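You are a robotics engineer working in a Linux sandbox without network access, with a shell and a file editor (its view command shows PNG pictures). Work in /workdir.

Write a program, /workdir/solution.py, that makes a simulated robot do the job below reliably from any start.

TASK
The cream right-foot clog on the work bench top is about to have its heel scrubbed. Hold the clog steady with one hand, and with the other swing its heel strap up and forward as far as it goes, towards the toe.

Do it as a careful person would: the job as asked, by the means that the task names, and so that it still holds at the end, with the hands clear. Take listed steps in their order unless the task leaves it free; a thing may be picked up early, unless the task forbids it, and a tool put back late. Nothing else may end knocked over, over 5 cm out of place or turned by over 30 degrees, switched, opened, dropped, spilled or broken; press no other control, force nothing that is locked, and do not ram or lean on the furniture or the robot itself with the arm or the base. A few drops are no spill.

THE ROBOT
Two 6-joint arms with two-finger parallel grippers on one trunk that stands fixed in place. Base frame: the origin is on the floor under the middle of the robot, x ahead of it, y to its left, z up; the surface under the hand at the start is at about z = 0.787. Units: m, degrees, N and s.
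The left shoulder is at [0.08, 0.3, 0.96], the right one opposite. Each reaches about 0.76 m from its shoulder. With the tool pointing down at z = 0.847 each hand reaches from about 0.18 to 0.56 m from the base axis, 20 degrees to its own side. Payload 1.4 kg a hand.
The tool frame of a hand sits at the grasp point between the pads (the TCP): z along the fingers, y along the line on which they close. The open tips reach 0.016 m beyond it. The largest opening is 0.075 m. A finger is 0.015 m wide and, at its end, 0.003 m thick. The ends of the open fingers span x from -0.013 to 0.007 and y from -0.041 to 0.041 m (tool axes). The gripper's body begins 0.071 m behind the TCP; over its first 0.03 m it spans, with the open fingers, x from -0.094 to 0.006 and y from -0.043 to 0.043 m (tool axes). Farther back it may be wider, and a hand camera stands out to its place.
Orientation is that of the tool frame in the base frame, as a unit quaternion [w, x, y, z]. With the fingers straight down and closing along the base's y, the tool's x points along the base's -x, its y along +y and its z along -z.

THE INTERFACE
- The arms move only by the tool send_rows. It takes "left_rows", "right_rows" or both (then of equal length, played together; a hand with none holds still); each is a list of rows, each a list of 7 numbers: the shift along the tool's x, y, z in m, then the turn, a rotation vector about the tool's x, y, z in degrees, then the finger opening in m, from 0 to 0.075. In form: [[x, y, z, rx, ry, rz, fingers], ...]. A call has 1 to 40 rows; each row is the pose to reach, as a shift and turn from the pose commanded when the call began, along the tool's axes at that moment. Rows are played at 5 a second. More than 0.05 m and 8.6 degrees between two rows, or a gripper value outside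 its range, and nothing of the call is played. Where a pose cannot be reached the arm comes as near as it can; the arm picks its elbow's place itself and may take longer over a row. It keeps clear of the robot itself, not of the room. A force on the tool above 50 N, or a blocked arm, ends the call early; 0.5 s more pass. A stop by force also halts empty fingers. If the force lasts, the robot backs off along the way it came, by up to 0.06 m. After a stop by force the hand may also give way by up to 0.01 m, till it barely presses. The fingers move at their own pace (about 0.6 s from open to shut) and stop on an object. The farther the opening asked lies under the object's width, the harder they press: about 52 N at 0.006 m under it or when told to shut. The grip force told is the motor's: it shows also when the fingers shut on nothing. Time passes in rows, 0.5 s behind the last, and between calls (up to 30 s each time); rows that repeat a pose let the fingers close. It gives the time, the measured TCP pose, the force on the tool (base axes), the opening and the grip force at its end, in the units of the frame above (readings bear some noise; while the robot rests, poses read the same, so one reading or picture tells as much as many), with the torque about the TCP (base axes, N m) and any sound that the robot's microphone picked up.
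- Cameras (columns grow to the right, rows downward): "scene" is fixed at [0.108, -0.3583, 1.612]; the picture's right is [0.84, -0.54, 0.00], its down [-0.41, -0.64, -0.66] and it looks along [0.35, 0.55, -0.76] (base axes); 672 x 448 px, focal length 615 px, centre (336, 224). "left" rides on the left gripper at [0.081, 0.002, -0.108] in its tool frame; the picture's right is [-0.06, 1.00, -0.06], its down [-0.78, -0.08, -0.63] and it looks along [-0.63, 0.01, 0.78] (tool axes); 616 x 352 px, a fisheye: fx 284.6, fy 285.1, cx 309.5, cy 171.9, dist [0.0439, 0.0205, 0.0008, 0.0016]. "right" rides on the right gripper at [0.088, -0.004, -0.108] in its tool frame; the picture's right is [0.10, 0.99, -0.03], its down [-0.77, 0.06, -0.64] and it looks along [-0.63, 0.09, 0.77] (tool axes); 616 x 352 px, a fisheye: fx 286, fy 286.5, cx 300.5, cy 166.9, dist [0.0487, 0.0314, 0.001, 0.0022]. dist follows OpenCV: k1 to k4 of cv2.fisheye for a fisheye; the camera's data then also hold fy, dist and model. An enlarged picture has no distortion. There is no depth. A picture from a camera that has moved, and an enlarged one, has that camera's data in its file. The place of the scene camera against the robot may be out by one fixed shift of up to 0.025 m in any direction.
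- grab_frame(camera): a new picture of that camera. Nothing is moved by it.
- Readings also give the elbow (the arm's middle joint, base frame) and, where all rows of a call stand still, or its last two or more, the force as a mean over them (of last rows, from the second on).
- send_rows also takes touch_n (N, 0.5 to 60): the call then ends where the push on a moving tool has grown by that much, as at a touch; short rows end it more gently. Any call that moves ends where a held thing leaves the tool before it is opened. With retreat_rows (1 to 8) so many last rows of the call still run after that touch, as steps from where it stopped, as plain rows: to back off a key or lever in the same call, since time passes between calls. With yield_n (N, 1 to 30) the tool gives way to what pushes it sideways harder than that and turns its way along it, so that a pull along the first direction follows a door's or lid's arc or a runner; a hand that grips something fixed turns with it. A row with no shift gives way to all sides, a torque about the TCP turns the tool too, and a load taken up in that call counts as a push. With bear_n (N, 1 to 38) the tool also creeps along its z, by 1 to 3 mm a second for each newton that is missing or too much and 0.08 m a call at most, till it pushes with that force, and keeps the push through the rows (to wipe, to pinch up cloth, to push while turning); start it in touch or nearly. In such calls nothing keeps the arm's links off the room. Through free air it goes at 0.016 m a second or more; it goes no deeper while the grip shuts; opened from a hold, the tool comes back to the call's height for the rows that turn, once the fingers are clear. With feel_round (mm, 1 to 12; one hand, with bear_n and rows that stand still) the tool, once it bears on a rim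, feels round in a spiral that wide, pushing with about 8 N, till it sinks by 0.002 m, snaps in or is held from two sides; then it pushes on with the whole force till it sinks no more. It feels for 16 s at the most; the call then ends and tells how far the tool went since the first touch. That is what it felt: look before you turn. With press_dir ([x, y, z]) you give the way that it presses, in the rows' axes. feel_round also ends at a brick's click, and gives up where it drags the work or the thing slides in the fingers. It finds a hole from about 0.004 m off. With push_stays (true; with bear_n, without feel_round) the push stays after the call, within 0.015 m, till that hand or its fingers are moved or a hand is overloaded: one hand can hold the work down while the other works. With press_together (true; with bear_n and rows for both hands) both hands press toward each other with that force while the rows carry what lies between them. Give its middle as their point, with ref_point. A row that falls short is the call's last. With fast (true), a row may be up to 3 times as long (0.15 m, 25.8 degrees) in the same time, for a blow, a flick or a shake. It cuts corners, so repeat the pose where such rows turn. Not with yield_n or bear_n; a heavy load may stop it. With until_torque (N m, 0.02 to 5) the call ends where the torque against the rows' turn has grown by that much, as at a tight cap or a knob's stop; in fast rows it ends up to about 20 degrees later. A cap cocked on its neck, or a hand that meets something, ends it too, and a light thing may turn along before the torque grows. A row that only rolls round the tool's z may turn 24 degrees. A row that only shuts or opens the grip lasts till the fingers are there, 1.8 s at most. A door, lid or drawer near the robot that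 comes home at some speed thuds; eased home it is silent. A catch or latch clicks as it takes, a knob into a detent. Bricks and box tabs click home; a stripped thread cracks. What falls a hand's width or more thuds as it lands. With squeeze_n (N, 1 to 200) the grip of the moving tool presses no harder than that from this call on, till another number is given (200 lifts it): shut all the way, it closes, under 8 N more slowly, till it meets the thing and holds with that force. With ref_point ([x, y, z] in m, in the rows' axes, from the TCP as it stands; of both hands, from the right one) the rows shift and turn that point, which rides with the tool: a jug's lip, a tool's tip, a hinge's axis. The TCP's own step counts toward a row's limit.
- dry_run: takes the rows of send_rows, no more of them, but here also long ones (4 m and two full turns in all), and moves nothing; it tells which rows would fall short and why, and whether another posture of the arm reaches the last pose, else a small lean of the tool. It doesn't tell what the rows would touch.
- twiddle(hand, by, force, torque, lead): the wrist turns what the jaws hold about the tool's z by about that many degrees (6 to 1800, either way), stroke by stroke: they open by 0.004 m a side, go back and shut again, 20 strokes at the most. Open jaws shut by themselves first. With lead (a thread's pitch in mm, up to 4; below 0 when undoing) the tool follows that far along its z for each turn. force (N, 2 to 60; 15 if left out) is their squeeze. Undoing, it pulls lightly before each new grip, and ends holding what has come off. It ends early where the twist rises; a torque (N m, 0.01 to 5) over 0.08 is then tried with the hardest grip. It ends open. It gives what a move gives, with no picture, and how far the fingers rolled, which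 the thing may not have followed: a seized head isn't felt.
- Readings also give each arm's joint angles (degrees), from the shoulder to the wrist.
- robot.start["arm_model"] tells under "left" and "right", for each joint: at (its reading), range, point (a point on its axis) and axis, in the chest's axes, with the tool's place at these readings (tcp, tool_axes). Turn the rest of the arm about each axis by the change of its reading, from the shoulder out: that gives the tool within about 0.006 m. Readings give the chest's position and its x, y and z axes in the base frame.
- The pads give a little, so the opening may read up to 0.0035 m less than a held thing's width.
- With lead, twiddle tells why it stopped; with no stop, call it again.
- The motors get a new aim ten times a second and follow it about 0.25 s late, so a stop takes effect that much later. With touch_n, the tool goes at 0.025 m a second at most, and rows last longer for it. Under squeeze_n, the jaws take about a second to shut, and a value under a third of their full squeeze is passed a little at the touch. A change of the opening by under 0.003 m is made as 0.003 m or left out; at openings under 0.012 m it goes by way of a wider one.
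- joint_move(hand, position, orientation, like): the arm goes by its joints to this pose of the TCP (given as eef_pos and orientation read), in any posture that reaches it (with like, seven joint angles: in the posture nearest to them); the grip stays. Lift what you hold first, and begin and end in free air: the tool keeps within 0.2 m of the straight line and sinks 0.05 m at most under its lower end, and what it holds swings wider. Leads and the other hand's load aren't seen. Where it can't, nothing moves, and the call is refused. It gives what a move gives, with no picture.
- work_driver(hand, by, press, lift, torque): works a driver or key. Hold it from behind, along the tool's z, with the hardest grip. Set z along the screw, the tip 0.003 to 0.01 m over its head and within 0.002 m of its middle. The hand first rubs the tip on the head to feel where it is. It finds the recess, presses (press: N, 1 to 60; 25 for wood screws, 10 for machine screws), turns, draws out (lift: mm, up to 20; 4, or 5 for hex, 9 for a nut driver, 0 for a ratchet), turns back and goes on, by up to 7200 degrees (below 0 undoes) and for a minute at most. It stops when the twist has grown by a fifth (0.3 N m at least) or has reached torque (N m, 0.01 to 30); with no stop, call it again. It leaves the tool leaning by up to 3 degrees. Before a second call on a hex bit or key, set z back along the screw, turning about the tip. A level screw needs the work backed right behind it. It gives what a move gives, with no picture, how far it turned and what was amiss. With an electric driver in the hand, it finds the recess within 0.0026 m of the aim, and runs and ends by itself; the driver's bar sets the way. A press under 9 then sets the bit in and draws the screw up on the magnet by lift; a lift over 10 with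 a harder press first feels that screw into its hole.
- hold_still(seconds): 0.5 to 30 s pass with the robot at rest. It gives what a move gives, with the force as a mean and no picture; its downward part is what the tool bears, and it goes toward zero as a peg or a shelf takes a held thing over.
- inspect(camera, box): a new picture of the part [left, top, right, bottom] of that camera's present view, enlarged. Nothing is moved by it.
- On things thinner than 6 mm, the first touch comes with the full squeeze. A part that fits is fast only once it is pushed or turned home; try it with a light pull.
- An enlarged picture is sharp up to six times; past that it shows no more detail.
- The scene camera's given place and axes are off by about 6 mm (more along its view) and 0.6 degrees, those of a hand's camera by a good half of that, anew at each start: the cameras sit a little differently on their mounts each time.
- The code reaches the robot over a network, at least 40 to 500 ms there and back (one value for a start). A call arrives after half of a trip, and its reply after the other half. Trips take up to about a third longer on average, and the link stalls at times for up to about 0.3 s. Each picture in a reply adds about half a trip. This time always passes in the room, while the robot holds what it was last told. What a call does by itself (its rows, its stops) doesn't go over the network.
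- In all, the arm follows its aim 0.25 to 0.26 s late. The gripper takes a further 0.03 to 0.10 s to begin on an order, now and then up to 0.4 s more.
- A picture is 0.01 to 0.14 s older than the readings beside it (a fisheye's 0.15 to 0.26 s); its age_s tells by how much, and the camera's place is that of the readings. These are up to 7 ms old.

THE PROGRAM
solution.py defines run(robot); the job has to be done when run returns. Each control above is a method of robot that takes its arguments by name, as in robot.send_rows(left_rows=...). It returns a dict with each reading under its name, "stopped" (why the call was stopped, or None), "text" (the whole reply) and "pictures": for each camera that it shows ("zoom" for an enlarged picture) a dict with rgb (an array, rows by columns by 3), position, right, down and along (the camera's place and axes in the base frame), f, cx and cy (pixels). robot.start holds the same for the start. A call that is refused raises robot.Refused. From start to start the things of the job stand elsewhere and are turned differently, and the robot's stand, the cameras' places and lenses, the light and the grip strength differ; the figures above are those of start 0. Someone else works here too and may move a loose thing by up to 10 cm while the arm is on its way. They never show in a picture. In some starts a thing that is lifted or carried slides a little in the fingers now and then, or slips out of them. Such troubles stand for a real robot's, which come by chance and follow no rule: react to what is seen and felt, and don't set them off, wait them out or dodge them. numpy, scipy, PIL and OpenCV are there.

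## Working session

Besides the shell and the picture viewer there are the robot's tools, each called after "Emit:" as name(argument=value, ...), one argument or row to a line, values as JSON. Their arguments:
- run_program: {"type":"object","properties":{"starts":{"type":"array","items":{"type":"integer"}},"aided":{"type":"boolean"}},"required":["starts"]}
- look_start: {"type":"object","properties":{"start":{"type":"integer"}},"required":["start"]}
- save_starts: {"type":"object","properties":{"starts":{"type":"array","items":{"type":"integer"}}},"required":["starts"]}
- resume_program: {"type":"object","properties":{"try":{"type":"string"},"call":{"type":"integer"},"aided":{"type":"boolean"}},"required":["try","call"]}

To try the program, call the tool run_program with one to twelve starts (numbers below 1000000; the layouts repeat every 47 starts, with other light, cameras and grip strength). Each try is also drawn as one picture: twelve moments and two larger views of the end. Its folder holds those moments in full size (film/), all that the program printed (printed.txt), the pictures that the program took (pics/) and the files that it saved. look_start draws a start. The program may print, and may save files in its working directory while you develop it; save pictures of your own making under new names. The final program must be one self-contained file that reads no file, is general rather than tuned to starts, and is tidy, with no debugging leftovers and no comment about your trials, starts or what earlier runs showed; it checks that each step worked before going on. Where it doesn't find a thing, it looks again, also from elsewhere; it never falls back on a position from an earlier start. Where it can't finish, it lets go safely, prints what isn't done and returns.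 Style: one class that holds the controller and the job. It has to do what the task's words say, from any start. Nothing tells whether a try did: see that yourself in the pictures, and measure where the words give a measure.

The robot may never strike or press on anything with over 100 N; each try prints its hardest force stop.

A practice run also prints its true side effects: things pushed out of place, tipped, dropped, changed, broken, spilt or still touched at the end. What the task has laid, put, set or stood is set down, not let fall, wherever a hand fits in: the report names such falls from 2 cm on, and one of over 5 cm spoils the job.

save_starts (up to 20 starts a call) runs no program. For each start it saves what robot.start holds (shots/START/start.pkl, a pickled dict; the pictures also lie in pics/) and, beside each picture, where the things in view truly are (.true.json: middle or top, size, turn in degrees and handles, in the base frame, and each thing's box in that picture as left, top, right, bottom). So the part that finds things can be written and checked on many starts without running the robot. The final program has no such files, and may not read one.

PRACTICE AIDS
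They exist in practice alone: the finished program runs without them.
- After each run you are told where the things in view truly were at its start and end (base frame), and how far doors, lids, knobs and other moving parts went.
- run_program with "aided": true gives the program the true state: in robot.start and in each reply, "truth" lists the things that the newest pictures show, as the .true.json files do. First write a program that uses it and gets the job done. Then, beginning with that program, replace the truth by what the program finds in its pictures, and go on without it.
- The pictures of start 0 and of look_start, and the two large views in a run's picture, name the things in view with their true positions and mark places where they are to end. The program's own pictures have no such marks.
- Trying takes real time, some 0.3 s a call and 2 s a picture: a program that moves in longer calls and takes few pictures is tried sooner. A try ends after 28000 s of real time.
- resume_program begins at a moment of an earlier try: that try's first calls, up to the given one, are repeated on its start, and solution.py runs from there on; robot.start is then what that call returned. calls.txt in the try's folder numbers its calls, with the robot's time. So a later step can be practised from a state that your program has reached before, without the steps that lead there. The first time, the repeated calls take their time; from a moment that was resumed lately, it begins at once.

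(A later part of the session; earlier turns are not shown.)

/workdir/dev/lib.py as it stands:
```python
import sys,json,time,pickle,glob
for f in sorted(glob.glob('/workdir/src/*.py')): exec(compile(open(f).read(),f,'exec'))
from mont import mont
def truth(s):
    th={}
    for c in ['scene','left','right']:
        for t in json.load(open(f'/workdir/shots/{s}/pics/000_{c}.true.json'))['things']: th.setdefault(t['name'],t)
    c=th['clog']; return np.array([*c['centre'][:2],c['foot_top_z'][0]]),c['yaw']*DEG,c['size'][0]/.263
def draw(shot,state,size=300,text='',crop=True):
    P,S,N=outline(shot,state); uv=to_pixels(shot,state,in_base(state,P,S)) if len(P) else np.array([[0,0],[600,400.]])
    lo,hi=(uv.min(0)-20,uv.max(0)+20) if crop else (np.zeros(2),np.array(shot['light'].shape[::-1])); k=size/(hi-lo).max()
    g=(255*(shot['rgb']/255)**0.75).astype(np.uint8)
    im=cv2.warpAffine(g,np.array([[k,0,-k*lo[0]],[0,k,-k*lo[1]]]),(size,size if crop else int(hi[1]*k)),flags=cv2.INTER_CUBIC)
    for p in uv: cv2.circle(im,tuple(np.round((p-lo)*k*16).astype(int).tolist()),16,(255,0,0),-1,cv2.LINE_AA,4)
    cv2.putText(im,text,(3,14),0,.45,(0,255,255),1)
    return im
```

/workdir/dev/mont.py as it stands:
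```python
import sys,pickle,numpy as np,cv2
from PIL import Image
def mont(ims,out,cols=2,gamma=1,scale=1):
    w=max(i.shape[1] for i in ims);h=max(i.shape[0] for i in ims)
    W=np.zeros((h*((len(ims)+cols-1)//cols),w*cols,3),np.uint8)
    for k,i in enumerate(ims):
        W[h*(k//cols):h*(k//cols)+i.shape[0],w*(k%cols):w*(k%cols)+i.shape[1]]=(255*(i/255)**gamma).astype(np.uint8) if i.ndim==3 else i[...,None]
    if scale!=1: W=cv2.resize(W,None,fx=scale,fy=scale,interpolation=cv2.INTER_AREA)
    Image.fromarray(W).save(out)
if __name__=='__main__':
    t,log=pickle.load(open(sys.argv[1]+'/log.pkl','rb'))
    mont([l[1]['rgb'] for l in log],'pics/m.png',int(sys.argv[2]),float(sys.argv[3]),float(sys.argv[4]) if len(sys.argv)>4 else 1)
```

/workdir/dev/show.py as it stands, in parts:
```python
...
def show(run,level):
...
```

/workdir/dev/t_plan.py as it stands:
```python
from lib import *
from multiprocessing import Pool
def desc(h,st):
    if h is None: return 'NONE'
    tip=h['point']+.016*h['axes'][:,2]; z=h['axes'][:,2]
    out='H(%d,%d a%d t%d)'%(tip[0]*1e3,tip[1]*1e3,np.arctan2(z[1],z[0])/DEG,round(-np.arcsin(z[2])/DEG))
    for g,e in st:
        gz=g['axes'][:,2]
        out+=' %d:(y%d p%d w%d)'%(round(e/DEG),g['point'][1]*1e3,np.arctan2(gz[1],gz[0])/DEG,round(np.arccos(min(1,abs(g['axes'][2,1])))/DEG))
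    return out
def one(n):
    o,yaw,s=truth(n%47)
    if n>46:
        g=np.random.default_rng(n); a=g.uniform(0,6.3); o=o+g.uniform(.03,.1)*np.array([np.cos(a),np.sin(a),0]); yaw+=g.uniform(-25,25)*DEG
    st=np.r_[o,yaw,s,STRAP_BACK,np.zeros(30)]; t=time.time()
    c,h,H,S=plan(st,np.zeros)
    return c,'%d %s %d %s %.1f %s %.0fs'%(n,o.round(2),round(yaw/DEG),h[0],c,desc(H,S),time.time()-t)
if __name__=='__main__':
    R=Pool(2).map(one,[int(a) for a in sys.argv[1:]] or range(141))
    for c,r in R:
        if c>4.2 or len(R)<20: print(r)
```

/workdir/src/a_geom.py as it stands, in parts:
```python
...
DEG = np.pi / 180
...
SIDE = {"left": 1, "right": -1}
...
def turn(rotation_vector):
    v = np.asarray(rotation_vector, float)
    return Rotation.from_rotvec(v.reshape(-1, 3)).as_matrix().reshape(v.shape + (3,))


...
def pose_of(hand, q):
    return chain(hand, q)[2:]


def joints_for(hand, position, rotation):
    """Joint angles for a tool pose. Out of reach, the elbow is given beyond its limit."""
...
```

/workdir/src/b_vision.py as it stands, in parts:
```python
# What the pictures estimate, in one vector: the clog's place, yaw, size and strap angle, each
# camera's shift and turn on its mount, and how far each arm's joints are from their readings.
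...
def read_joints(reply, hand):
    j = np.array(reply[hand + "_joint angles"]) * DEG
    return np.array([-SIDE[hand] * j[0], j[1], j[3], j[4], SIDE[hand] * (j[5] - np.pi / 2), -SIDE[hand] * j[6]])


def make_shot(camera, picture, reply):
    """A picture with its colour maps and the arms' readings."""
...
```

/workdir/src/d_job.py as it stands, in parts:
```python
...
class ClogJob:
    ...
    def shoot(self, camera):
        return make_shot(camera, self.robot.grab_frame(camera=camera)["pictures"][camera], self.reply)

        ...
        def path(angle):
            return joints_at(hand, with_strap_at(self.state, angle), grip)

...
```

```bash
cd /workdir && export OMP_NUM_THREADS=1 OPENBLAS_NUM_THREADS=1 && sed -i 's/if c>4.2 or len(R)<20/if c>4.2 or len(R)<50/' dev/t_plan.py && time python3 dev/t_plan.py $(seq 0 46)
```

```text
0 [0.5  0.03 0.79] -4 l 2.2 H(-109,7 a-40 t26) 64:(y-31 p44 w10) 135:(y-29 p74 w10) 3s
1 [ 0.76 -0.12  0.73] -71 l 3.0 H(-113,0 a35 t18) 50:(y-35 p91 w20) 135:(y-29 p74 w0) 1s
2 [0.5  0.02 0.82] 151 l 2.1 H(36,0 a160 t20) 135:(y27 p-79 w10) 1s
3 [ 0.46 -0.2   0.63] 100 l 2.8 H(44,0 a160 t20) 135:(y22 p-34 w0) 2s
4 [ 0.41 -0.18  0.7 ] -27 l 3.4 H(-104,11 a-57 t18) 78:(y-13 p2 w30) 135:(y-22 p39 w10) 2s
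5 [0.44 0.06 0.73] -68 l 1.9 H(-112,0 a0 t18) 135:(y-30 p54 w20) 3s
6 [0.61 0.16 0.76] -43 l 1.0 H(-111,4 a-20 t26) 135:(y-29 p74 w0) 3s
7 [0.62 0.13 0.69] 22 r 2.1 H(-109,-7 a40 t18) 78:(y21 p-45 w10) 135:(y27 p-79 w10) 3s
8 [0.66 0.15 0.65] 99 l 3.6 H(4,0 a-140 t50) 80:(y28 p-69 w0) 3s
9 [ 0.5  -0.01  0.77] 0 l 2.3 H(-109,7 a-40 t26) 64:(y-31 p44 w10) 135:(y-29 p74 w10) 2s
10 [ 0.44 -0.09  0.71] -166 r 2.9 H(52,0 a-160 t35) 135:(y-29 p74 w10) 1s
11 [0.54 0.05 0.67] -173 r 3.8 H(44,0 a-140 t20) 78:(y-35 p90 w10) 135:(y-29 p74 w0) 2s
12 [0.46 0.11 0.76] 138 l 2.0 H(35,0 a180 t20) 135:(y29 p-59 w10) 4s
13 [0.61 0.15 0.73] 146 l 4.0 H(35,0 a180 t20) 121:(y27 p-89 w10) 135:(y29 p-60 w20) 2s
14 [ 0.36 -0.11  0.8 ] 137 l 2.8 H(51,0 a140 t20) 135:(y21 p-45 w10) 1s
15 [0.43 0.26 0.73] -15 l 2.6 H(-115,-2 a-50 t26) 135:(y-28 p85 w20) 2s
16 [ 0.59 -0.05  0.72] 139 l 2.2 H(35,0 a180 t20) 135:(y28 p-69 w10) 1s
17 [ 0.47 -0.1   0.63] -106 l 2.5 H(-112,3 a15 t18) 64:(y-36 p81 w20) 135:(y-22 p39 w0) 3s
18 [ 0.41 -0.14  0.72] -120 r 2.2 H(44,0 a180 t20) 135:(y-31 p44 w10) 2s
19 [ 0.67 -0.14  0.73] -113 r 2.7 H(35,0 a180 t20) 135:(y-35 p89 w0) 2s
20 [0.56 0.08 0.79] 66 r 1.0 H(-111,-4 a20 t18) 135:(y28 p-69 w0) 4s
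21 [0.71 0.01 0.66] 30 r 2.8 H(-111,-4 a20 t18) 93:(y35 p-64 w0) 135:(y27 p-91 w20) 1s
22 [ 0.55 -0.11  0.69] 110 l 2.0 H(35,0 a180 t20) 135:(y29 p-49 w10) 2s
23 [ 0.45 -0.11  0.82] 17 r 1.2 H(-109,-7 a40 t18) 135:(y20 p-54 w0) 2s
24 [ 0.42 -0.07  0.78] 33 r 1.6 H(-109,-7 a40 t18) 135:(y11 p-41 w20) 2s
25 [ 0.46 -0.02  0.67] -47 l 1.5 H(-107,10 a-25 t18) 135:(y-12 p35 w20) 3s
26 [ 0.49 -0.22  0.71] 9 r 1.4 H(-109,-7 a40 t18) 135:(y27 p-89 w10) 2s
27 [ 0.65 -0.06  0.79] -61 l 1.0 H(-111,4 a-20 t18) 135:(y-29 p74 w0) 4s
28 [ 0.58 -0.16  0.79] 34 r 1.0 H(-111,-4 a20 t18) 135:(y28 p-69 w0) 4s
29 [0.56 0.02 0.64] 90 r 2.4 H(-109,-11 a-9 t18) 64:(y34 p-84 w10) 135:(y20 p-54 w0) 2s
30 [0.57 0.12 0.8 ] -171 r 4.3 H(36,0 a-160 t20) 64:(y-40 p94 w20) 135:(y-36 p80 w10) 1s
31 [0.49 0.04 0.72] 60 r 1.1 H(-109,-7 a40 t18) 135:(y21 p-44 w0) 5s
32 [ 0.51 -0.33  0.76] 24 r 3.0 H(-110,-7 a5 t18) 121:(y33 p-84 w0) 135:(y33 p-94 w10) 2s
33 [ 0.51 -0.14  0.7 ] 0 r 2.5 H(-112,-4 a55 t26) 50:(y29 p-49 w10) 135:(y27 p-79 w0) 2s
34 [ 0.41 -0.23  0.74] 110 l 2.5 H(52,0 a160 t20) 135:(y21 p-44 w0) 2s
35 [ 0.61 -0.03  0.72] -68 l 1.2 H(-112,0 a0 t18) 135:(y-29 p64 w10) 3s
36 [0.6  0.15 0.71] 42 r 1.9 H(-107,-10 a25 t18) 36:(y29 p-59 w10) 135:(y20 p-54 w0) 2s
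37 [ 0.48 -0.18  0.64] -81 l 1.7 H(-110,7 a-5 t18) 135:(y-21 p50 w20) 3s
38 [ 0.55 -0.07  0.66] -150 r 3.2 H(44,0 a-160 t20) 93:(y-36 p79 w0) 135:(y-31 p34 w10) 1s
39 [ 0.55 -0.13  0.7 ] 166 l 3.9 H(36,0 a160 t20) 93:(y19 p-86 w20) 135:(y26 p-59 w10) 1s
40 [0.56 0.04 0.74] 164 l 3.3 H(44,0 a160 t20) 107:(y34 p-84 w10) 135:(y22 p-34 w10) 2s
41 [0.4  0.07 0.8 ] -57 l 1.4 H(-112,-3 a-15 t18) 135:(y-30 p54 w20) 3s
42 [ 0.69 -0.01  0.72] 37 r 1.7 H(-111,-4 a20 t18) 135:(y27 p-79 w0) 1s
43 [ 0.54 -0.16  0.72] 43 r 1.3 H(-111,-4 a20 t18) 135:(y27 p-79 w10) 3s
44 [ 0.39 -0.15  0.71] -75 l 3.0 H(-113,0 a-35 t18) 64:(y-39 p26 w30) 135:(y-13 p13 w0) 5s
45 [ 0.56 -0.15  0.68] -109 l 2.4 H(-113,7 a29 t18) 78:(y-36 p81 w20) 135:(y-22 p29 w0) 2s
46 [ 0.43 -0.06  0.8 ] -138 r 2.1 H(35,0 a180 t20) 135:(y-30 p54 w10) 4s
real	0m58.805s
user	1m49.378s
sys	0m3.784s
```

```bash
cd /workdir && cat > dev/blocked.py <<'E'
from lib import *
for run in sys.argv[1:]:
    start,L=pickle.load(open(run+'/log.pkl','rb')); n=0
    for e in L:
        if e['kind']!='call': continue
        n+=1
        if e['name']!='send_rows': continue
        r=e['reply']; h=[k[:-5] for k in e['args'] if k.endswith('t_rows')][0]
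        rows=np.array(e['args'][h+'_rows']); o,F=pose_of(h,e['aim'][h]); q=read_joints(r,h)
        k=-1
        if r['stopped']: k=int(r['stopped'].split('row ')[1].split()[0])-1
        p=o+F@rows[k,:3]; R=F@turn(rows[k,3:6]*DEG); a=joints_for(h,p,R); p0,R0=pose_of(h,q)
        d=np.linalg.norm(p-p0)
        if d>.12 and 'out of reach' not in r['text']: print(run[-7:],n,k,len(rows),'%.3f %.1f'%(d,Rotation.from_matrix(R0.T@R).magnitude()/DEG),((a-q)/DEG).round(0),(r['stopped'] or '')[28:70])
E
python3 dev/blocked.py runs/018_start{2,3,8,10,11} runs/017_start16
```

```text
_start2 16 -1 11 0.135 26.4 [ 0.  4.  3. 18.  1. -3.] 
_start2 17 12 15 0.267 55.6 [ 0.  8.  6. 39.  1. -7.] ): the arm was blocked; the commanded pose
_start2 31 -1 11 0.136 26.9 [-0.  4.  3. 18.  1. -3.] 
_start2 32 11 15 0.258 54.2 [ 0.  8.  5. 39.  2. -7.] ): the arm was blocked; the commanded pose
_start2 47 -1 11 0.135 26.7 [ 0.  4.  3. 18.  1. -3.] 
_start2 48 12 15 0.265 55.6 [ 0.  8.  5. 40.  1. -8.] ): the arm was blocked; the commanded pose
_start3 25 -1 11 0.176 33.2 [ 1.  8.  3. 19. 18.  6.] 
_start3 40 -1 11 0.167 32.4 [ 1.  9.  4. 10. 25.  3.] 
_start3 73 -1 11 0.183 33.0 [ 1.  9.  4. 18. 18.  6.] 
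_start3 88 -1 11 0.183 32.8 [ 1.  9.  4. 18. 18.  6.] 
_start8 17 -1 12 0.210 30.5 [-3. 11.  8. 12.  4.  2.] 
_start8 33 -1 12 0.207 30.3 [-3. 11.  7. 12.  5.  2.] 
_start8 48 -1 11 0.125 19.2 [-2.  6.  3. 11.  4.  3.] 
_start8 49 13 14 0.264 43.6 [-3. 13.  4. 28.  9.  7.] ): the arm was blocked; the commanded pose
_start8 50 -1 21 0.234 38.0 [ -6.  16. -10.  38.   4.  13.] 
_start8 64 -1 12 0.140 22.0 [-2.  6.  4. 13. -0.  2.] 
_start8 65 14 15 0.288 48.5 [-3. 12.  6. 30. -1.  4.] ): the arm was blocked (hand on something 
_start8 66 -1 22 0.256 42.1 [ -3.  19. -12.  35.  -2.   4.] 
_start8 80 -1 13 0.214 32.5 [-3. 10.  9. 13.  7. -0.] 
start10 16 -1 9 0.141 30.7 [ -1.   6.   1.  22. -12.  -4.] 
start11 16 -1 12 0.140 25.2 [-1.  5.  2. 18. -1.  3.] 
start11 17 12 15 0.276 52.6 [-2.  9.  3. 39. -2.  7.] d): the arm was blocked; the commanded pos
start11 34 -1 11 0.140 25.3 [-1.  5.  2. 17. -1.  4.] 
start11 35 12 15 0.277 53.3 [-1.  9.  3. 39. -3.  7.] d): the arm was blocked; the commanded pos
start11 52 -1 10 0.125 21.7 [-0.  5.  2. 15.  2.  3.] 
start11 53 13 14 0.261 48.9 [-1. 10.  3. 37.  5.  7.] d): the arm was blocked; the commanded pos
start16 14 -1 21 0.210 35.8 [-1. 10.  5. 21. 15.  6.] 
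```

```bash
cd /workdir; for s in 2 3 8 10 11; do python3 dev/show.py 2 runs/018_start$s | grep -E "==|PLAN|hold_down F|want rest" | head -12 | tr '\n' ' ' | sed 's/attempt>hold_down//g; s/  */ /g'; echo; done
```

```text
== runs/018_start2 (0.824, 1.0) T(500 25 y151 t0 s22) 7 PLAN left 2.0 H(36,0 a160 t20) 135:(y27 p-79 w10) 15 l F [-3 1 2] g0.0 16 l F [-7 4 14] g0.0 want rest [ 2. 1. -9.] 17 l F [-3 3 3] g0.0 stopped in row 13 (left hand): the arm was blocked; the commanded pose is now the measured one 23 PLAN left 2.4 H(36,0 a160 t20) 135:(y27 p-79 w10) 30 l F [0 0 5] g0.0 31 l F [-7 2 15] g0.0 want rest [ 2. -1. -9.] 32 l F [-2 3 2] g0.0 stopped in row 12 (left hand): the arm was blocked; the commanded pose is now the measured one 38 PLAN left 2.5 H(36,0 a160 t20) 135:(y27 p-89 w0) 
== runs/018_start3 (0.627, 0.878) T(456 -203 y100 t0 s22) 8 PLAN left 3.0 H(44,0 a160 t20) 135:(y22 p-34 w0) 16 PLAN left 4.1 H(51,0 a140 t20) 65:(y21 p-45 w10) 135:(y22 p-24 w20) 23 l F [-1 2 6] g0.0 T(376 -193 y130 t0 s22) 24 l F [-2 3 14] g0.0 want rest [ 5. 1. -10.] 25 l F [-4 6 28] g0.0 T(377 -193 y130 t0 s22) want rest [ 8. 2. -16.] 31 PLAN left 4.4 H(52,0 a119 t20) 65:(y11 p-40 w10) 135:(y22 p-34 w20) 38 l F [-1 2 5] g0.0 39 l F [-2 4 16] g0.0 T(377 -194 y130 t0 s22) want rest [ 0. -3. -8.] 
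== runs/018_start8 (0.65, 0.875) T(665 152 y99 t0 s22) 7 PLAN left 3.6 H(4,0 a-140 t50) 80:(y28 p-69 w0) 15 l F [1 1 4] g0.0 16 l F [ 2 4 15] g0.0 want rest [ 0. 2. -8.] 17 l F [ 2 8 28] g0.0 want rest [ 0. 10. -21.] 23 PLAN left 4.0 H(4,0 a-140 t50) 80:(y28 p-69 w0) 31 l F [-6 -1 4] g0.0 32 l F [-2 5 15] g0.0 want rest [-1. 6. -9.] 33 l F [ 4 7 28] g0.0 
== runs/018_start10 (0.708, 0.89) T(442 -86 y-166 t0 s22) 7 PLAN right 2.9 H(52,0 a-160 t35) 135:(y-29 p74 w10) 14 r F [-2 -1 6] g0.0 15 r F [-7 -3 13] g0.0 want rest [ 2. 3. -6.] 16 r F [-11 -1 27] g0.0 want rest [ 5. 6. -12.] 36 PLAN right 4.0 H(-111,8 a-87 t18) 93:(y-36 p81 w20) 135:(y-3 p-3 w10) 44 r F [-6 1 6] g0.0 45 r F [0 0 8] g0.0 T(434 -6 y177 t2 s22) want rest [-0. -1. -3.] 46 r F [ 0 -2 16] g0.0 T(451 -10 y178 t20 s22) 
== runs/018_start11 (0.669, 0.909) T(538 54 y-173 t0 s22) 7 PLAN right 4.0 H(44,0 a-140 t20) 79:(y-35 p90 w10) 135:(y-21 p59 w0) 15 r F [-3 -2 8] g0.0 16 r F [-3 -1 14] g0.0 want rest [ 3. 6. -8.] 17 r F [-2 0 7] g0.0 T(527 45 y-169 t0 s22) stopped in row 13 (right hand): the arm was blocked; the commanded pose is now the measured one 25 PLAN right 4.6 H(36,0 a-140 t20) 64:(y-35 p91 w20) 135:(y-29 p74 w0) 33 r F [-2 -1 7] g0.0 T(530 48 y-169 t0 s22) 34 r F [-5 -1 15] g0.0 T(531 48 y-169 t0 s22) want rest [ 1. 2. -6.] 35 r F [-2 0 7] g0.0 T(521 39 y-168 t0 s22) stopped in row 13 (right hand): the arm was blocked; the commanded pose is now the measured one 43 PLAN right 4.2 H(36,0 a-160 t20) 93:(y-40 p83 w10) 135:(y-29 p74 w10) 
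```

```bash
cd /workdir && python3 dev/show.py 2 runs/018_start5 | head -14 | cut -c1-130; python3 - <<'E'
import sys; sys.path.insert(0,'dev')
import io,contextlib
from show import *
ims=[]
with contextlib.redirect_stdout(io.StringIO()):
    ims+=show('runs/018_start5',0)[2:6]; ims+=show('runs/018_start1',0)[:8]
mont(ims,'pics/m.png',4)
E
python3 dev/show.py 3 runs/018_start1 | awk '$1>=31 && $1<=38' | cut -c1-130; python3 dev/show.py 3 runs/018_start10 | awk '$1>=17 && $1<=23'| cut -c1-130;  python3 dev/show.py 3 runs/018_start4 | awk '$1>=38 && $1<=44'| cut -c1-130
```

```text
== runs/018_start5 (0.726, 0.989) T(440 62 y-68 t0 s22)
3   look search scene 0.90 [444  61 740] y-67.4 k0.955 s22
5   look left 0.99 [434  62 732] y-68.1 k0.970 s22
7   look right 0.92 [436  61 731] y-67.6 k0.974 s22
7 PLAN left 1.4 H(-111,4 a-20 t18) 135:(y-21 p50 w20)
8 l travel>move F [ 0 -1  2] g0.0 T(501 26 y-63 t0 s22)  
9   look left 0.58 [446  59 720] y-68.8 k0.978 s22
11   look left 0.56 [446  59 720] y-68.8 k0.978 s22
13   look left 0.51 [446  59 720] y-68.8 k0.978 s22
      SETBACK the clog isn't seen where it was
14 l guarded>release_clog F [ 0  1 -2] g0.0   
16   look search scene 0.86 [498  21 719] y-63.3 k0.977 s22
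18   look left 0.89 [494  18 719] y-63.6 k0.978 s22
20   look right 0.92 [503  25 715] y-62.7 k0.981 s22
31   look right 0.68 [ 748 -111  729] y-66.3 k0.879 s23
31 PLAN left 2.8 H(-109,15 a24 t18) 135:(y-29 p75 w20)
32 l travel>move F [-7  1  4] g0.0   
33   look left 0.59 [ 746 -110  730] y-65.9 k0.878 s23
34 l glide>move F [-7  3  3] g0.0   
35   look left 0.68 [ 744 -110  731] y-65.4 k0.876 s23
36 l glide>move F [-2  1  1] g0.0   
37   look left 0.74 [ 743 -110  731] y-65.0 k0.875 s23
38 l reach_in>move F [ 9 -2 -2] g0.0 T(758 -99 y-62 t0 s22)  
17 l travel>move F [-6  0  4] g42.0   
18   look left 0.65 [443 -81 710] y-162.3 k0.882 s22
19 l glide>move F [ 2  0 -1] g42.0 T(443 -86 y-166 t0 s22)  
20   look left 0.59 [443 -81 710] y-162.4 k0.880 s22
21 l glide>move F [ 1  0 -2] g42.0   
22   look left 0.70 [442 -80 710] y-162.7 k0.880 s22
23 l reach_in>move F [-2  0  1] g42.0   
38 l travel>move F [1 0 3] g0.0   
39   look left 0.69 [ 412 -206  710] y-32.7 k0.994 s28
40 l glide>move F [-1  2  3] g0.0   
41   look left 0.62 [ 410 -206  710] y-32.5 k0.994 s28
42 l glide>move F [-1  3  2] g0.0   
43   look left 0.75 [ 408 -205  711] y-33.2 k0.990 s29
44 l reach_in>move F [ 2 -4 -5] g0.0   
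```

View /workdir/pics/m.png

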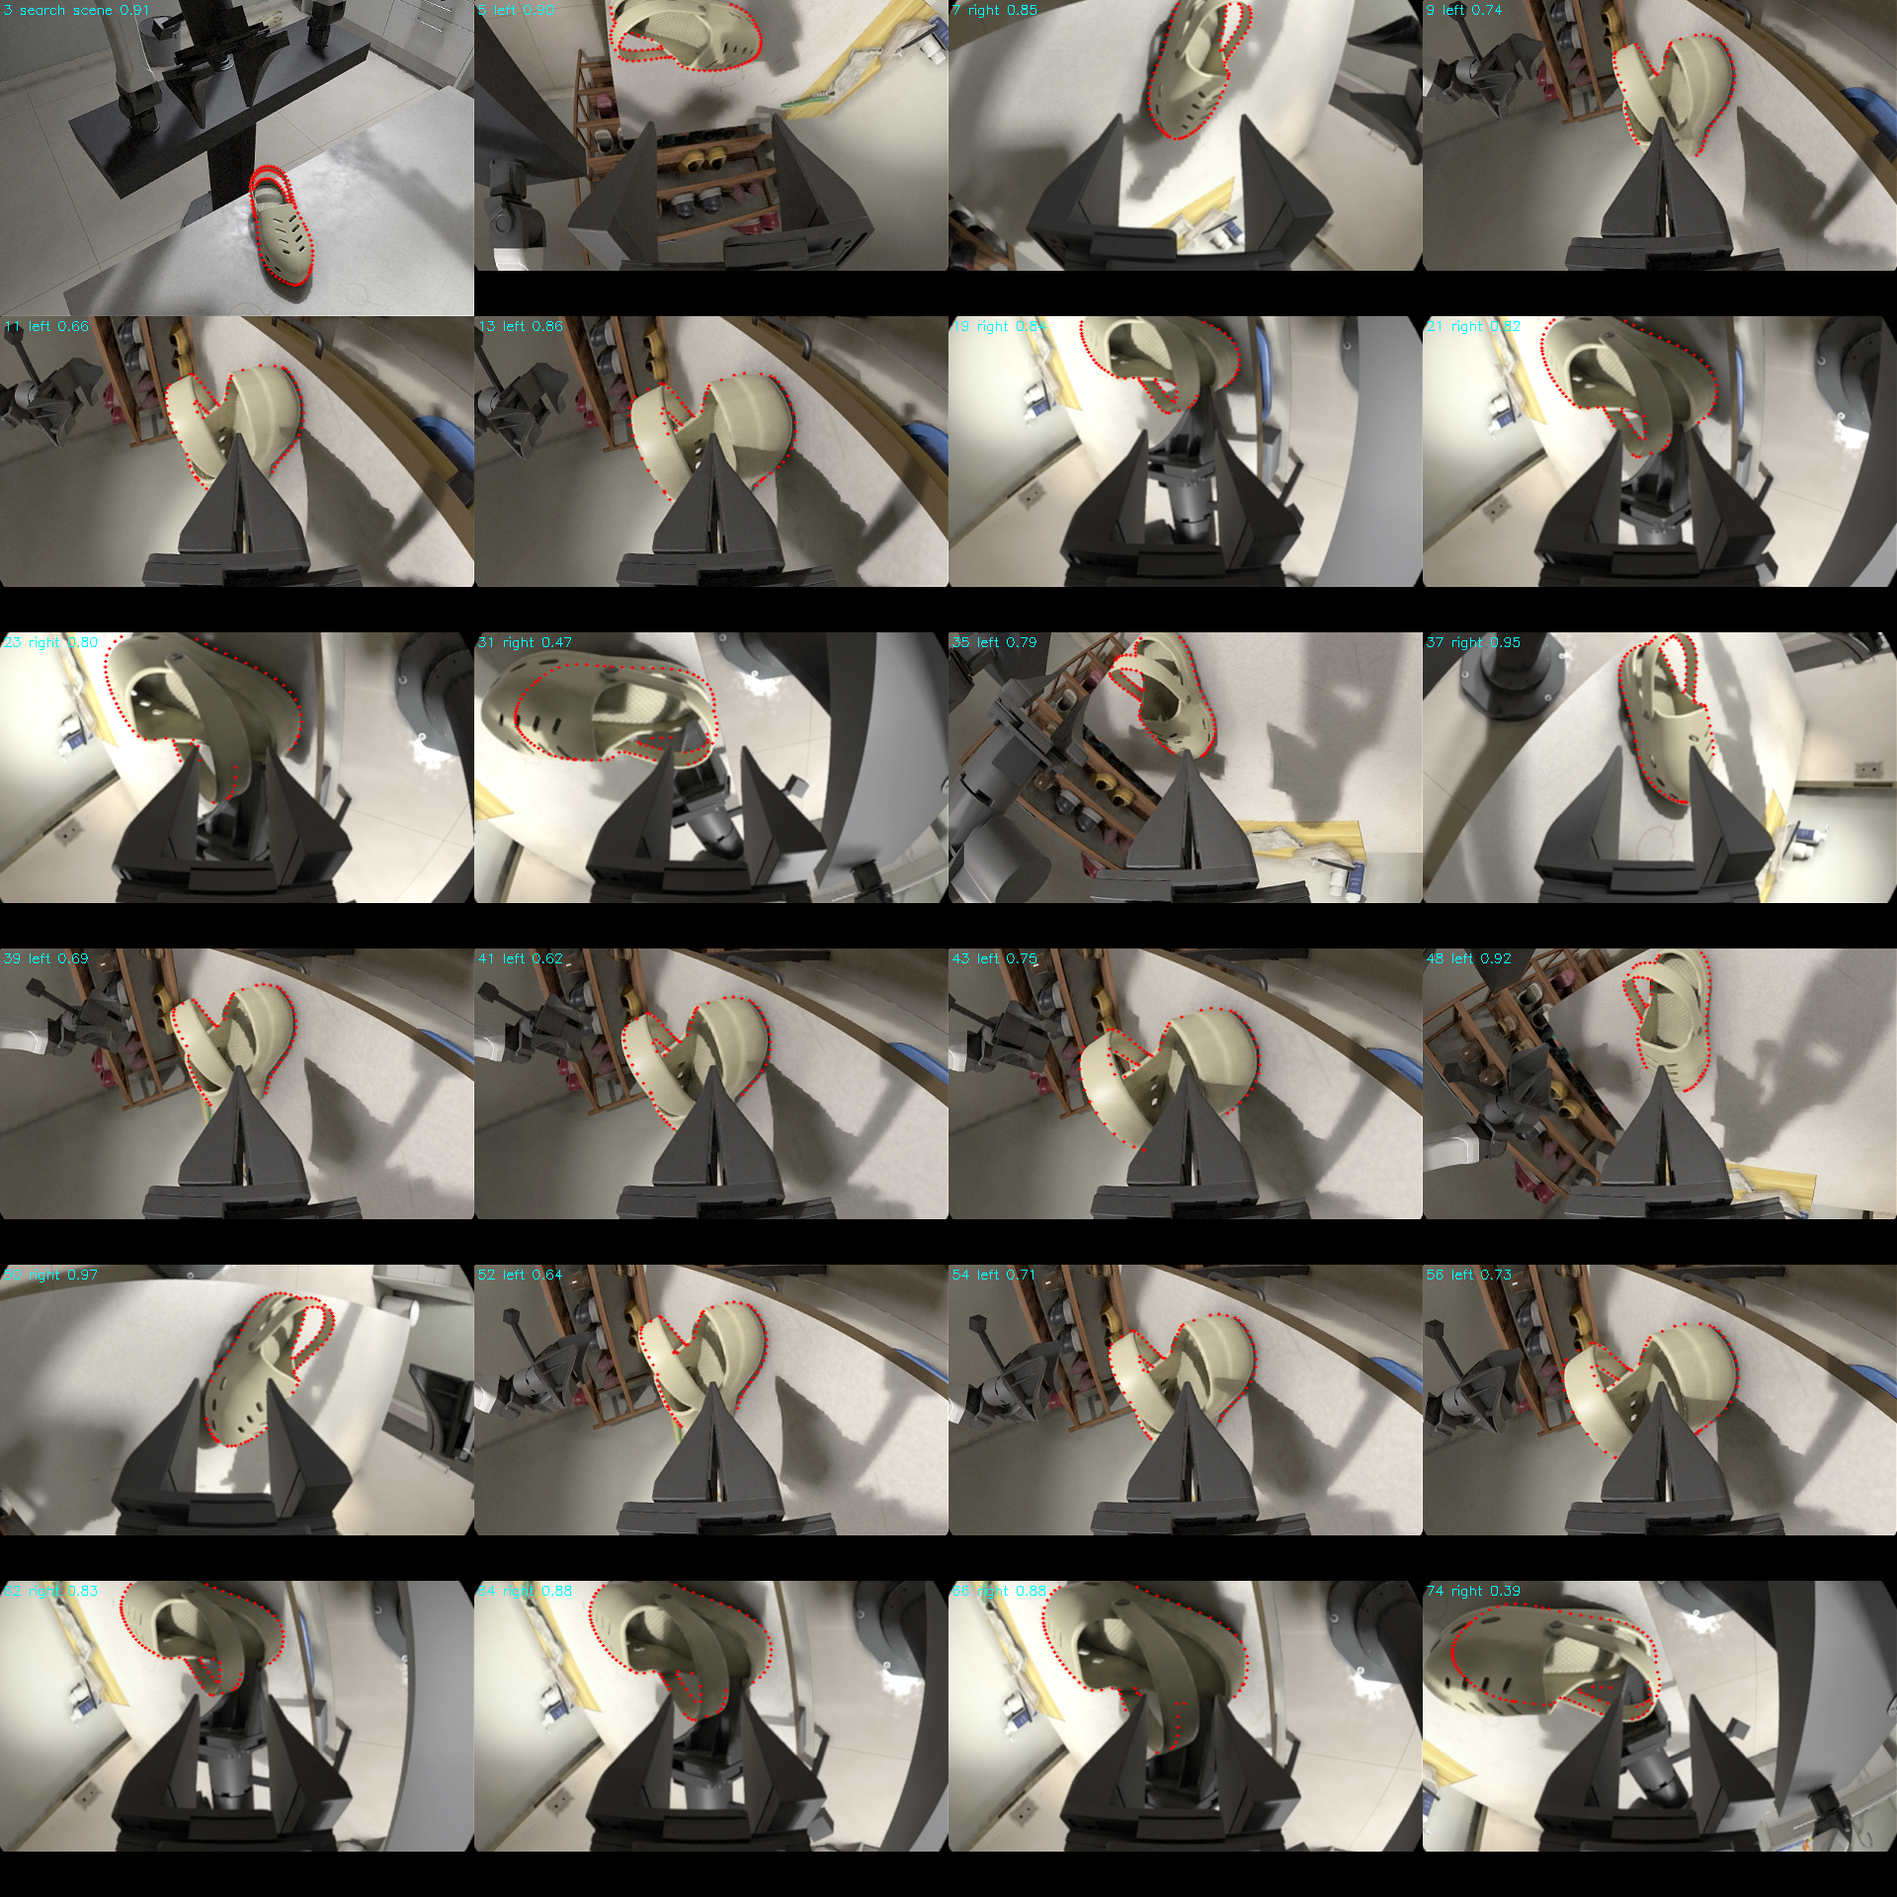

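```bash
cd /workdir && cat > dev/looks.py <<'E'
# python3 dev/looks.py run:call,call ...  -> pics/m.png
from lib import *
ims=[]
for a in sys.argv[1:]:
    run,calls=a.split(':'); calls=[int(c) for c in calls.split(',')]
    start,L=pickle.load(open('runs/%s/log.pkl'%run.replace('_','_start'),'rb')); reply=start; n=0
    for e in L:
        if e['kind']=='call':
            n+=1; r=e['reply']
            if e['name'] in('grab_frame','inspect'):
                c=e['args']['camera']
                if n in calls: shot=make_shot(c,r['pictures'].get(c) or r['pictures']['zoom'],reply)
            elif e['name']!='dry_run': reply=r
        elif e['kind']=='look' and n in calls: ims.append(draw(shot,e['fit'],400,'%s %d %s %.2f'%(run,n,e['camera'],e['share']),False)[:230])
mont(ims,'pics/m.png',3)
E
python3 dev/looks.py 018_5:9,13,36 018_1:7,10,37
```

```text
(no output)
```

View /workdir/pics/m.png

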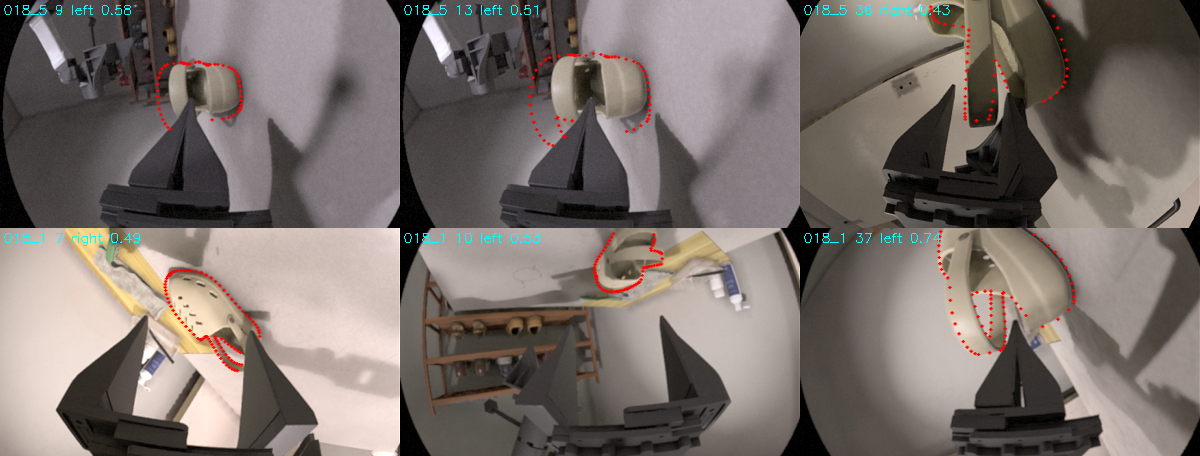

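```bash
cd /workdir && cat > dev/lag.py <<'E'
from lib import *
np.set_printoptions(precision=2,suppress=True,linewidth=150)
for run in sys.argv[1:]:
    start,L=pickle.load(open(run+'/log.pkl','rb')); n=0; prev=start; rows_=[]
    cmd={h:pose_of(h,read_joints(start,h)) for h in SIDE}
    for e in L:
        if e['kind']!='call': continue
        n+=1
        if e['name']!='send_rows': continue
        r=e['reply']; h=[k[:-5] for k in e['args'] if k.endswith('t_rows')][0]
        if r['stopped'] or 'out of reach' in r['text']: break
        rows=np.array(e['args'][h+'_rows']); o,F=cmd[h]
        cmd[h]=o+F@rows[-1,:3],F@turn(rows[-1,3:6]*DEG); a=joints_for(h,*cmd[h]); q=read_joints(r,h)
        o,F=pose_of(h,e['aim'][h]); mine=joints_for(h,o+F@rows[-1,:3],F@turn(rows[-1,3:6]*DEG))
        if 'reach_in' in e['stack']:
            dq=(q-read_joints(prev,h))/DEG
            rows_.append((h,dq,(a-q)/DEG))
            if e['stack'][-2]=='reach_in' and len(sys.argv)<5: print(n,h[0],'dq',dq.round(1),'true lag',((a-q)/DEG).round(1),'my lag',((mine-q)/DEG).round(1),'mm',(1e3*(pose_of(h,mine)[0]-pose_of(h,q)[0])).round())
        prev=r
    for h in SIDE:
        X=[x for x in rows_ if x[0]==h]
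        if len(X)<5: continue
        dq=np.array([x[1] for x in X]); lag=np.array([x[2] for x in X])
        print(run[-7:],h[0],'lag*sign',np.array([np.median((lag[:,j]*np.sign(dq[:,j]))[abs(dq[:,j])>.5]) if (abs(dq[:,j])>.5).any() else np.nan for j in range(6)]))
E
python3 dev/lag.py runs/018_start{1,10,4}; python3 dev/lag.py runs/018_start{0,5,7,9,8}
```

```text
22 l dq [-0.3  0.   0.3  0.3  0.8 -0.1] true lag [-0.3 -1.   0.8  0.2  0.2 -0.3] my lag [-0.2 -1.8  2.  -0.9  0.1 -0. ] mm [-1. -2. 10.]
38 l dq [-0.1 -0.6  2.4 -1.8  0.3 -0.5] true lag [-0.4 -1.2  1.6  0.5  0.5 -0. ] my lag [-0.3 -2.   1.5  0.1  0.4  0.4] mm [ 0. -2. 13.]
51 l dq [-0.1 -1.1  3.9 -2.8  0.1 -0.2] true lag [-0.3 -0.4  1.1  1.   0.1  0.4] my lag [-0.1 -1.2  0.4  0.6 -0.4  0.7] mm [-0. -2.  9.]
_start1 l lag*sign [0.27 1.07 1.06 0.22 0.3  0.52]
23 l dq [ 0.1 -0.1 -2.2 -0.1 -0.4 -0.8] true lag [-0.1  0.4 -0.5  0.4 -0.3 -0.2] my lag [ 0.1  1.5 -0.   0.3 -0.3 -0.6] mm [ -4.   3. -14.]
43 r dq [-0.2  0.  -0.1  1.3 -0.7 -0.1] true lag [-0.  -0.3 -0.1  0.2 -0.6 -0.4] my lag [-0.1 -0.8 -0.2  0.1 -0.1 -0.7] mm [ 4. -0.  6.]
80 r dq [ 0.   0.   0.   2.3 -0.4 -1.2] true lag [ 0.  -0.7  0.2  0.2 -0.5 -0.4] my lag [-0.  -1.   0.8 -0.7 -0.2  0.2] mm [ 1. -0.  5.]
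start10 l lag*sign [0.18 0.75 0.52 0.   0.21 0.22]
start10 r lag*sign [0.14 0.59 0.28 0.05 0.51 0.09]
14 l dq [ 0.2  0.  -0.2 -0.1 -0.4  0. ] true lag [-0.   0.2 -0.1  0.5 -0.3  0.1] my lag [ 0.2 -0.3  0.6  0.2 -0.3  0.2] mm [-2.  2. -0.]
24 r dq [-0.7  0.2 -0.2  0.   1.  -0.9] true lag [-0.2  0.7 -0.8 -0.2  0.1 -0.1] my lag [ 0.2  0.4 -0.6 -0.3 -0.2  0.1] mm [2. 4. 1.]
44 l dq [ 0.3 -0.1  0.   0.9 -0.4  0.6] true lag [ 0.1 -0.8  0.2  0.5 -0.5  0.5] my lag [ 0.2 -1.4  0.5  0.7 -0.8  0.6] mm [-0.  1.  8.]
57 l dq [-0.1  0.  -0.1  0.3  0.1  0.3] true lag [-0.2  0.9 -1.   0.7  0.4  0.4] my lag [-0.   0.4 -0.6  0.9 -0.1  0.6] mm [-0.  0. -3.]
67 r dq [-0.3  0.   0.   0.   0.4 -0.6] true lag [-0.6 -0.7  0.4 -0.3  0.7 -0.9] my lag [-0.2 -1.3  0.5 -0.3  0.1 -0.4] mm [ 1. -0.  4.]
98 l dq [-0.6  0.   0.   0.5  0.9 -0.5] true lag [-0.5 -0.4  0.1  0.8  0.9 -0.2] my lag [-0.2 -1.   0.6 -0.   0.4 -0.1] mm [-0. -1.  5.]
108 r dq [ 0.1  0.   0.9 -1.1  0.6  0.1] true lag [-0.2 -0.4  0.2 -0.2  0.5  0.1] my lag [ 0.3 -0.9 -0.2  0.3  0.1  0.6] mm [1. 3. 3.]
125 r dq [-0.8  0.8 -1.3  1.   1.9 -2.1] true lag [-0.5  0.3 -0.7  0.8  0.5 -0.7] my lag [-0.4  0.3 -0.1  1.1  0.4 -0.5] mm [-3. -1. -3.]
_start4 l lag*sign [0.17 0.78 0.56 0.19 0.3  0.15]
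_start4 r lag*sign [0.33 0.42 0.15 0.22 0.49 0.42]
_start0 l lag*sign [0.25 0.37 0.38 0.35 0.35 0.23]
_start5 l lag*sign [ 0.2   0.61 -0.04  0.04  0.53  0.01]
_start5 r lag*sign [ 0.17  0.93  0.71 -0.16  0.35  0.06]
_start7 r lag*sign [0.26 0.89 0.49 0.4  0.38 0.38]
_start9 l lag*sign [0.15 0.57 0.4  0.5  0.29 0.24]
_start8 l lag*sign [0.25 0.92 0.95 0.3  0.3  0.4 ]
```

```bash
cd /workdir && python3 - <<'E'
import pickle,glob,re
seen=set()
for run in sorted(glob.glob('runs/018_*')):
    start,L=pickle.load(open(run+'/log.pkl','rb')); n=0
    for e in L:
        if e['kind']!='call': continue
        n+=1; t=e['reply']['text']
        if e['name']!='send_rows': continue
        first=t.split('time_s')[0]
        k=re.sub(r'[-\d.]+|left|right','',first)
        if k not in seen: seen.add(k); print(run,n,repr(first[:420]),[k for k in e['reply'] if 'left' not in k and 'right' not in k] if len(seen)==1 else '')
E
```

```text
runs/018_start0 1 '' ['stopped', 'text', 'time_s', 'chest position', 'chest axes', 'truth', 'pictures']
```

```bash
cd /workdir && python3 - <<'E'
import pickle,glob,re
seen=set()
for run in sorted(glob.glob('runs/018_*')):
    start,L=pickle.load(open(run+'/log.pkl','rb')); n=0
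    for e in L:
        if e['kind']!='call': continue
        n+=1; t=e['reply']['text']
        if e['name']!='send_rows': continue
        for line in t.split('\n'):
            k=re.sub(r'[-\d., ]+|left|right','',line)
            if k not in seen: seen.add(k); print(run[5:],n,line[:330])
E
```

```text
018_start0 1 time_s: 2.2
018_start0 1 left_eef_pos: [0.3836, 0.3005, 1.1142]
018_start0 1 left_orientation: [0.258, 0.0, 0.966, -0.001]
018_start0 1 left_wrist_force: [0.2, -1.0, -0.7]
018_start0 1 left_moment: [0.01, -0.08, 0.02]
018_start0 1 left_finger_gap: 0.075
018_start0 1 left_grip_force: 0.1
018_start0 1 left_joint angles: [-0.2, 0.1, 0.0, 75.1, 74.9, 89.9, -0.1]
018_start0 1 left_elbow: [0.081, 0.3001, 1.224]
018_start0 1 left joints allow a turn about the tool's z of: [120.0, -120.0]
018_start0 1 chest position: [-0.0002, 0.0, 0.9599]
018_start0 1 chest axes: [[1.0, 0.0, 0.0], [0.0, 1.0, 0.0], [0.0, 0.0, 1.0]]
018_start10 25 left_mean force: [-1.83, 0.5, 0.38]
018_start11 17 stops so far: 1
018_start11 17 stopped in row 13 (right hand): the arm was blocked; the commanded pose is now the measured one
018_start11 18 right hand out of reach, approached as far as the arm can: row 11 (row 11: joint 4 at its end (1 is at the shoulder); short by 0.006 m and 2.0 degrees)
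018_start8 65 stopped in row 15 (left hand): the arm was blocked (hand on something outside); the commanded pose is now the measured one
```

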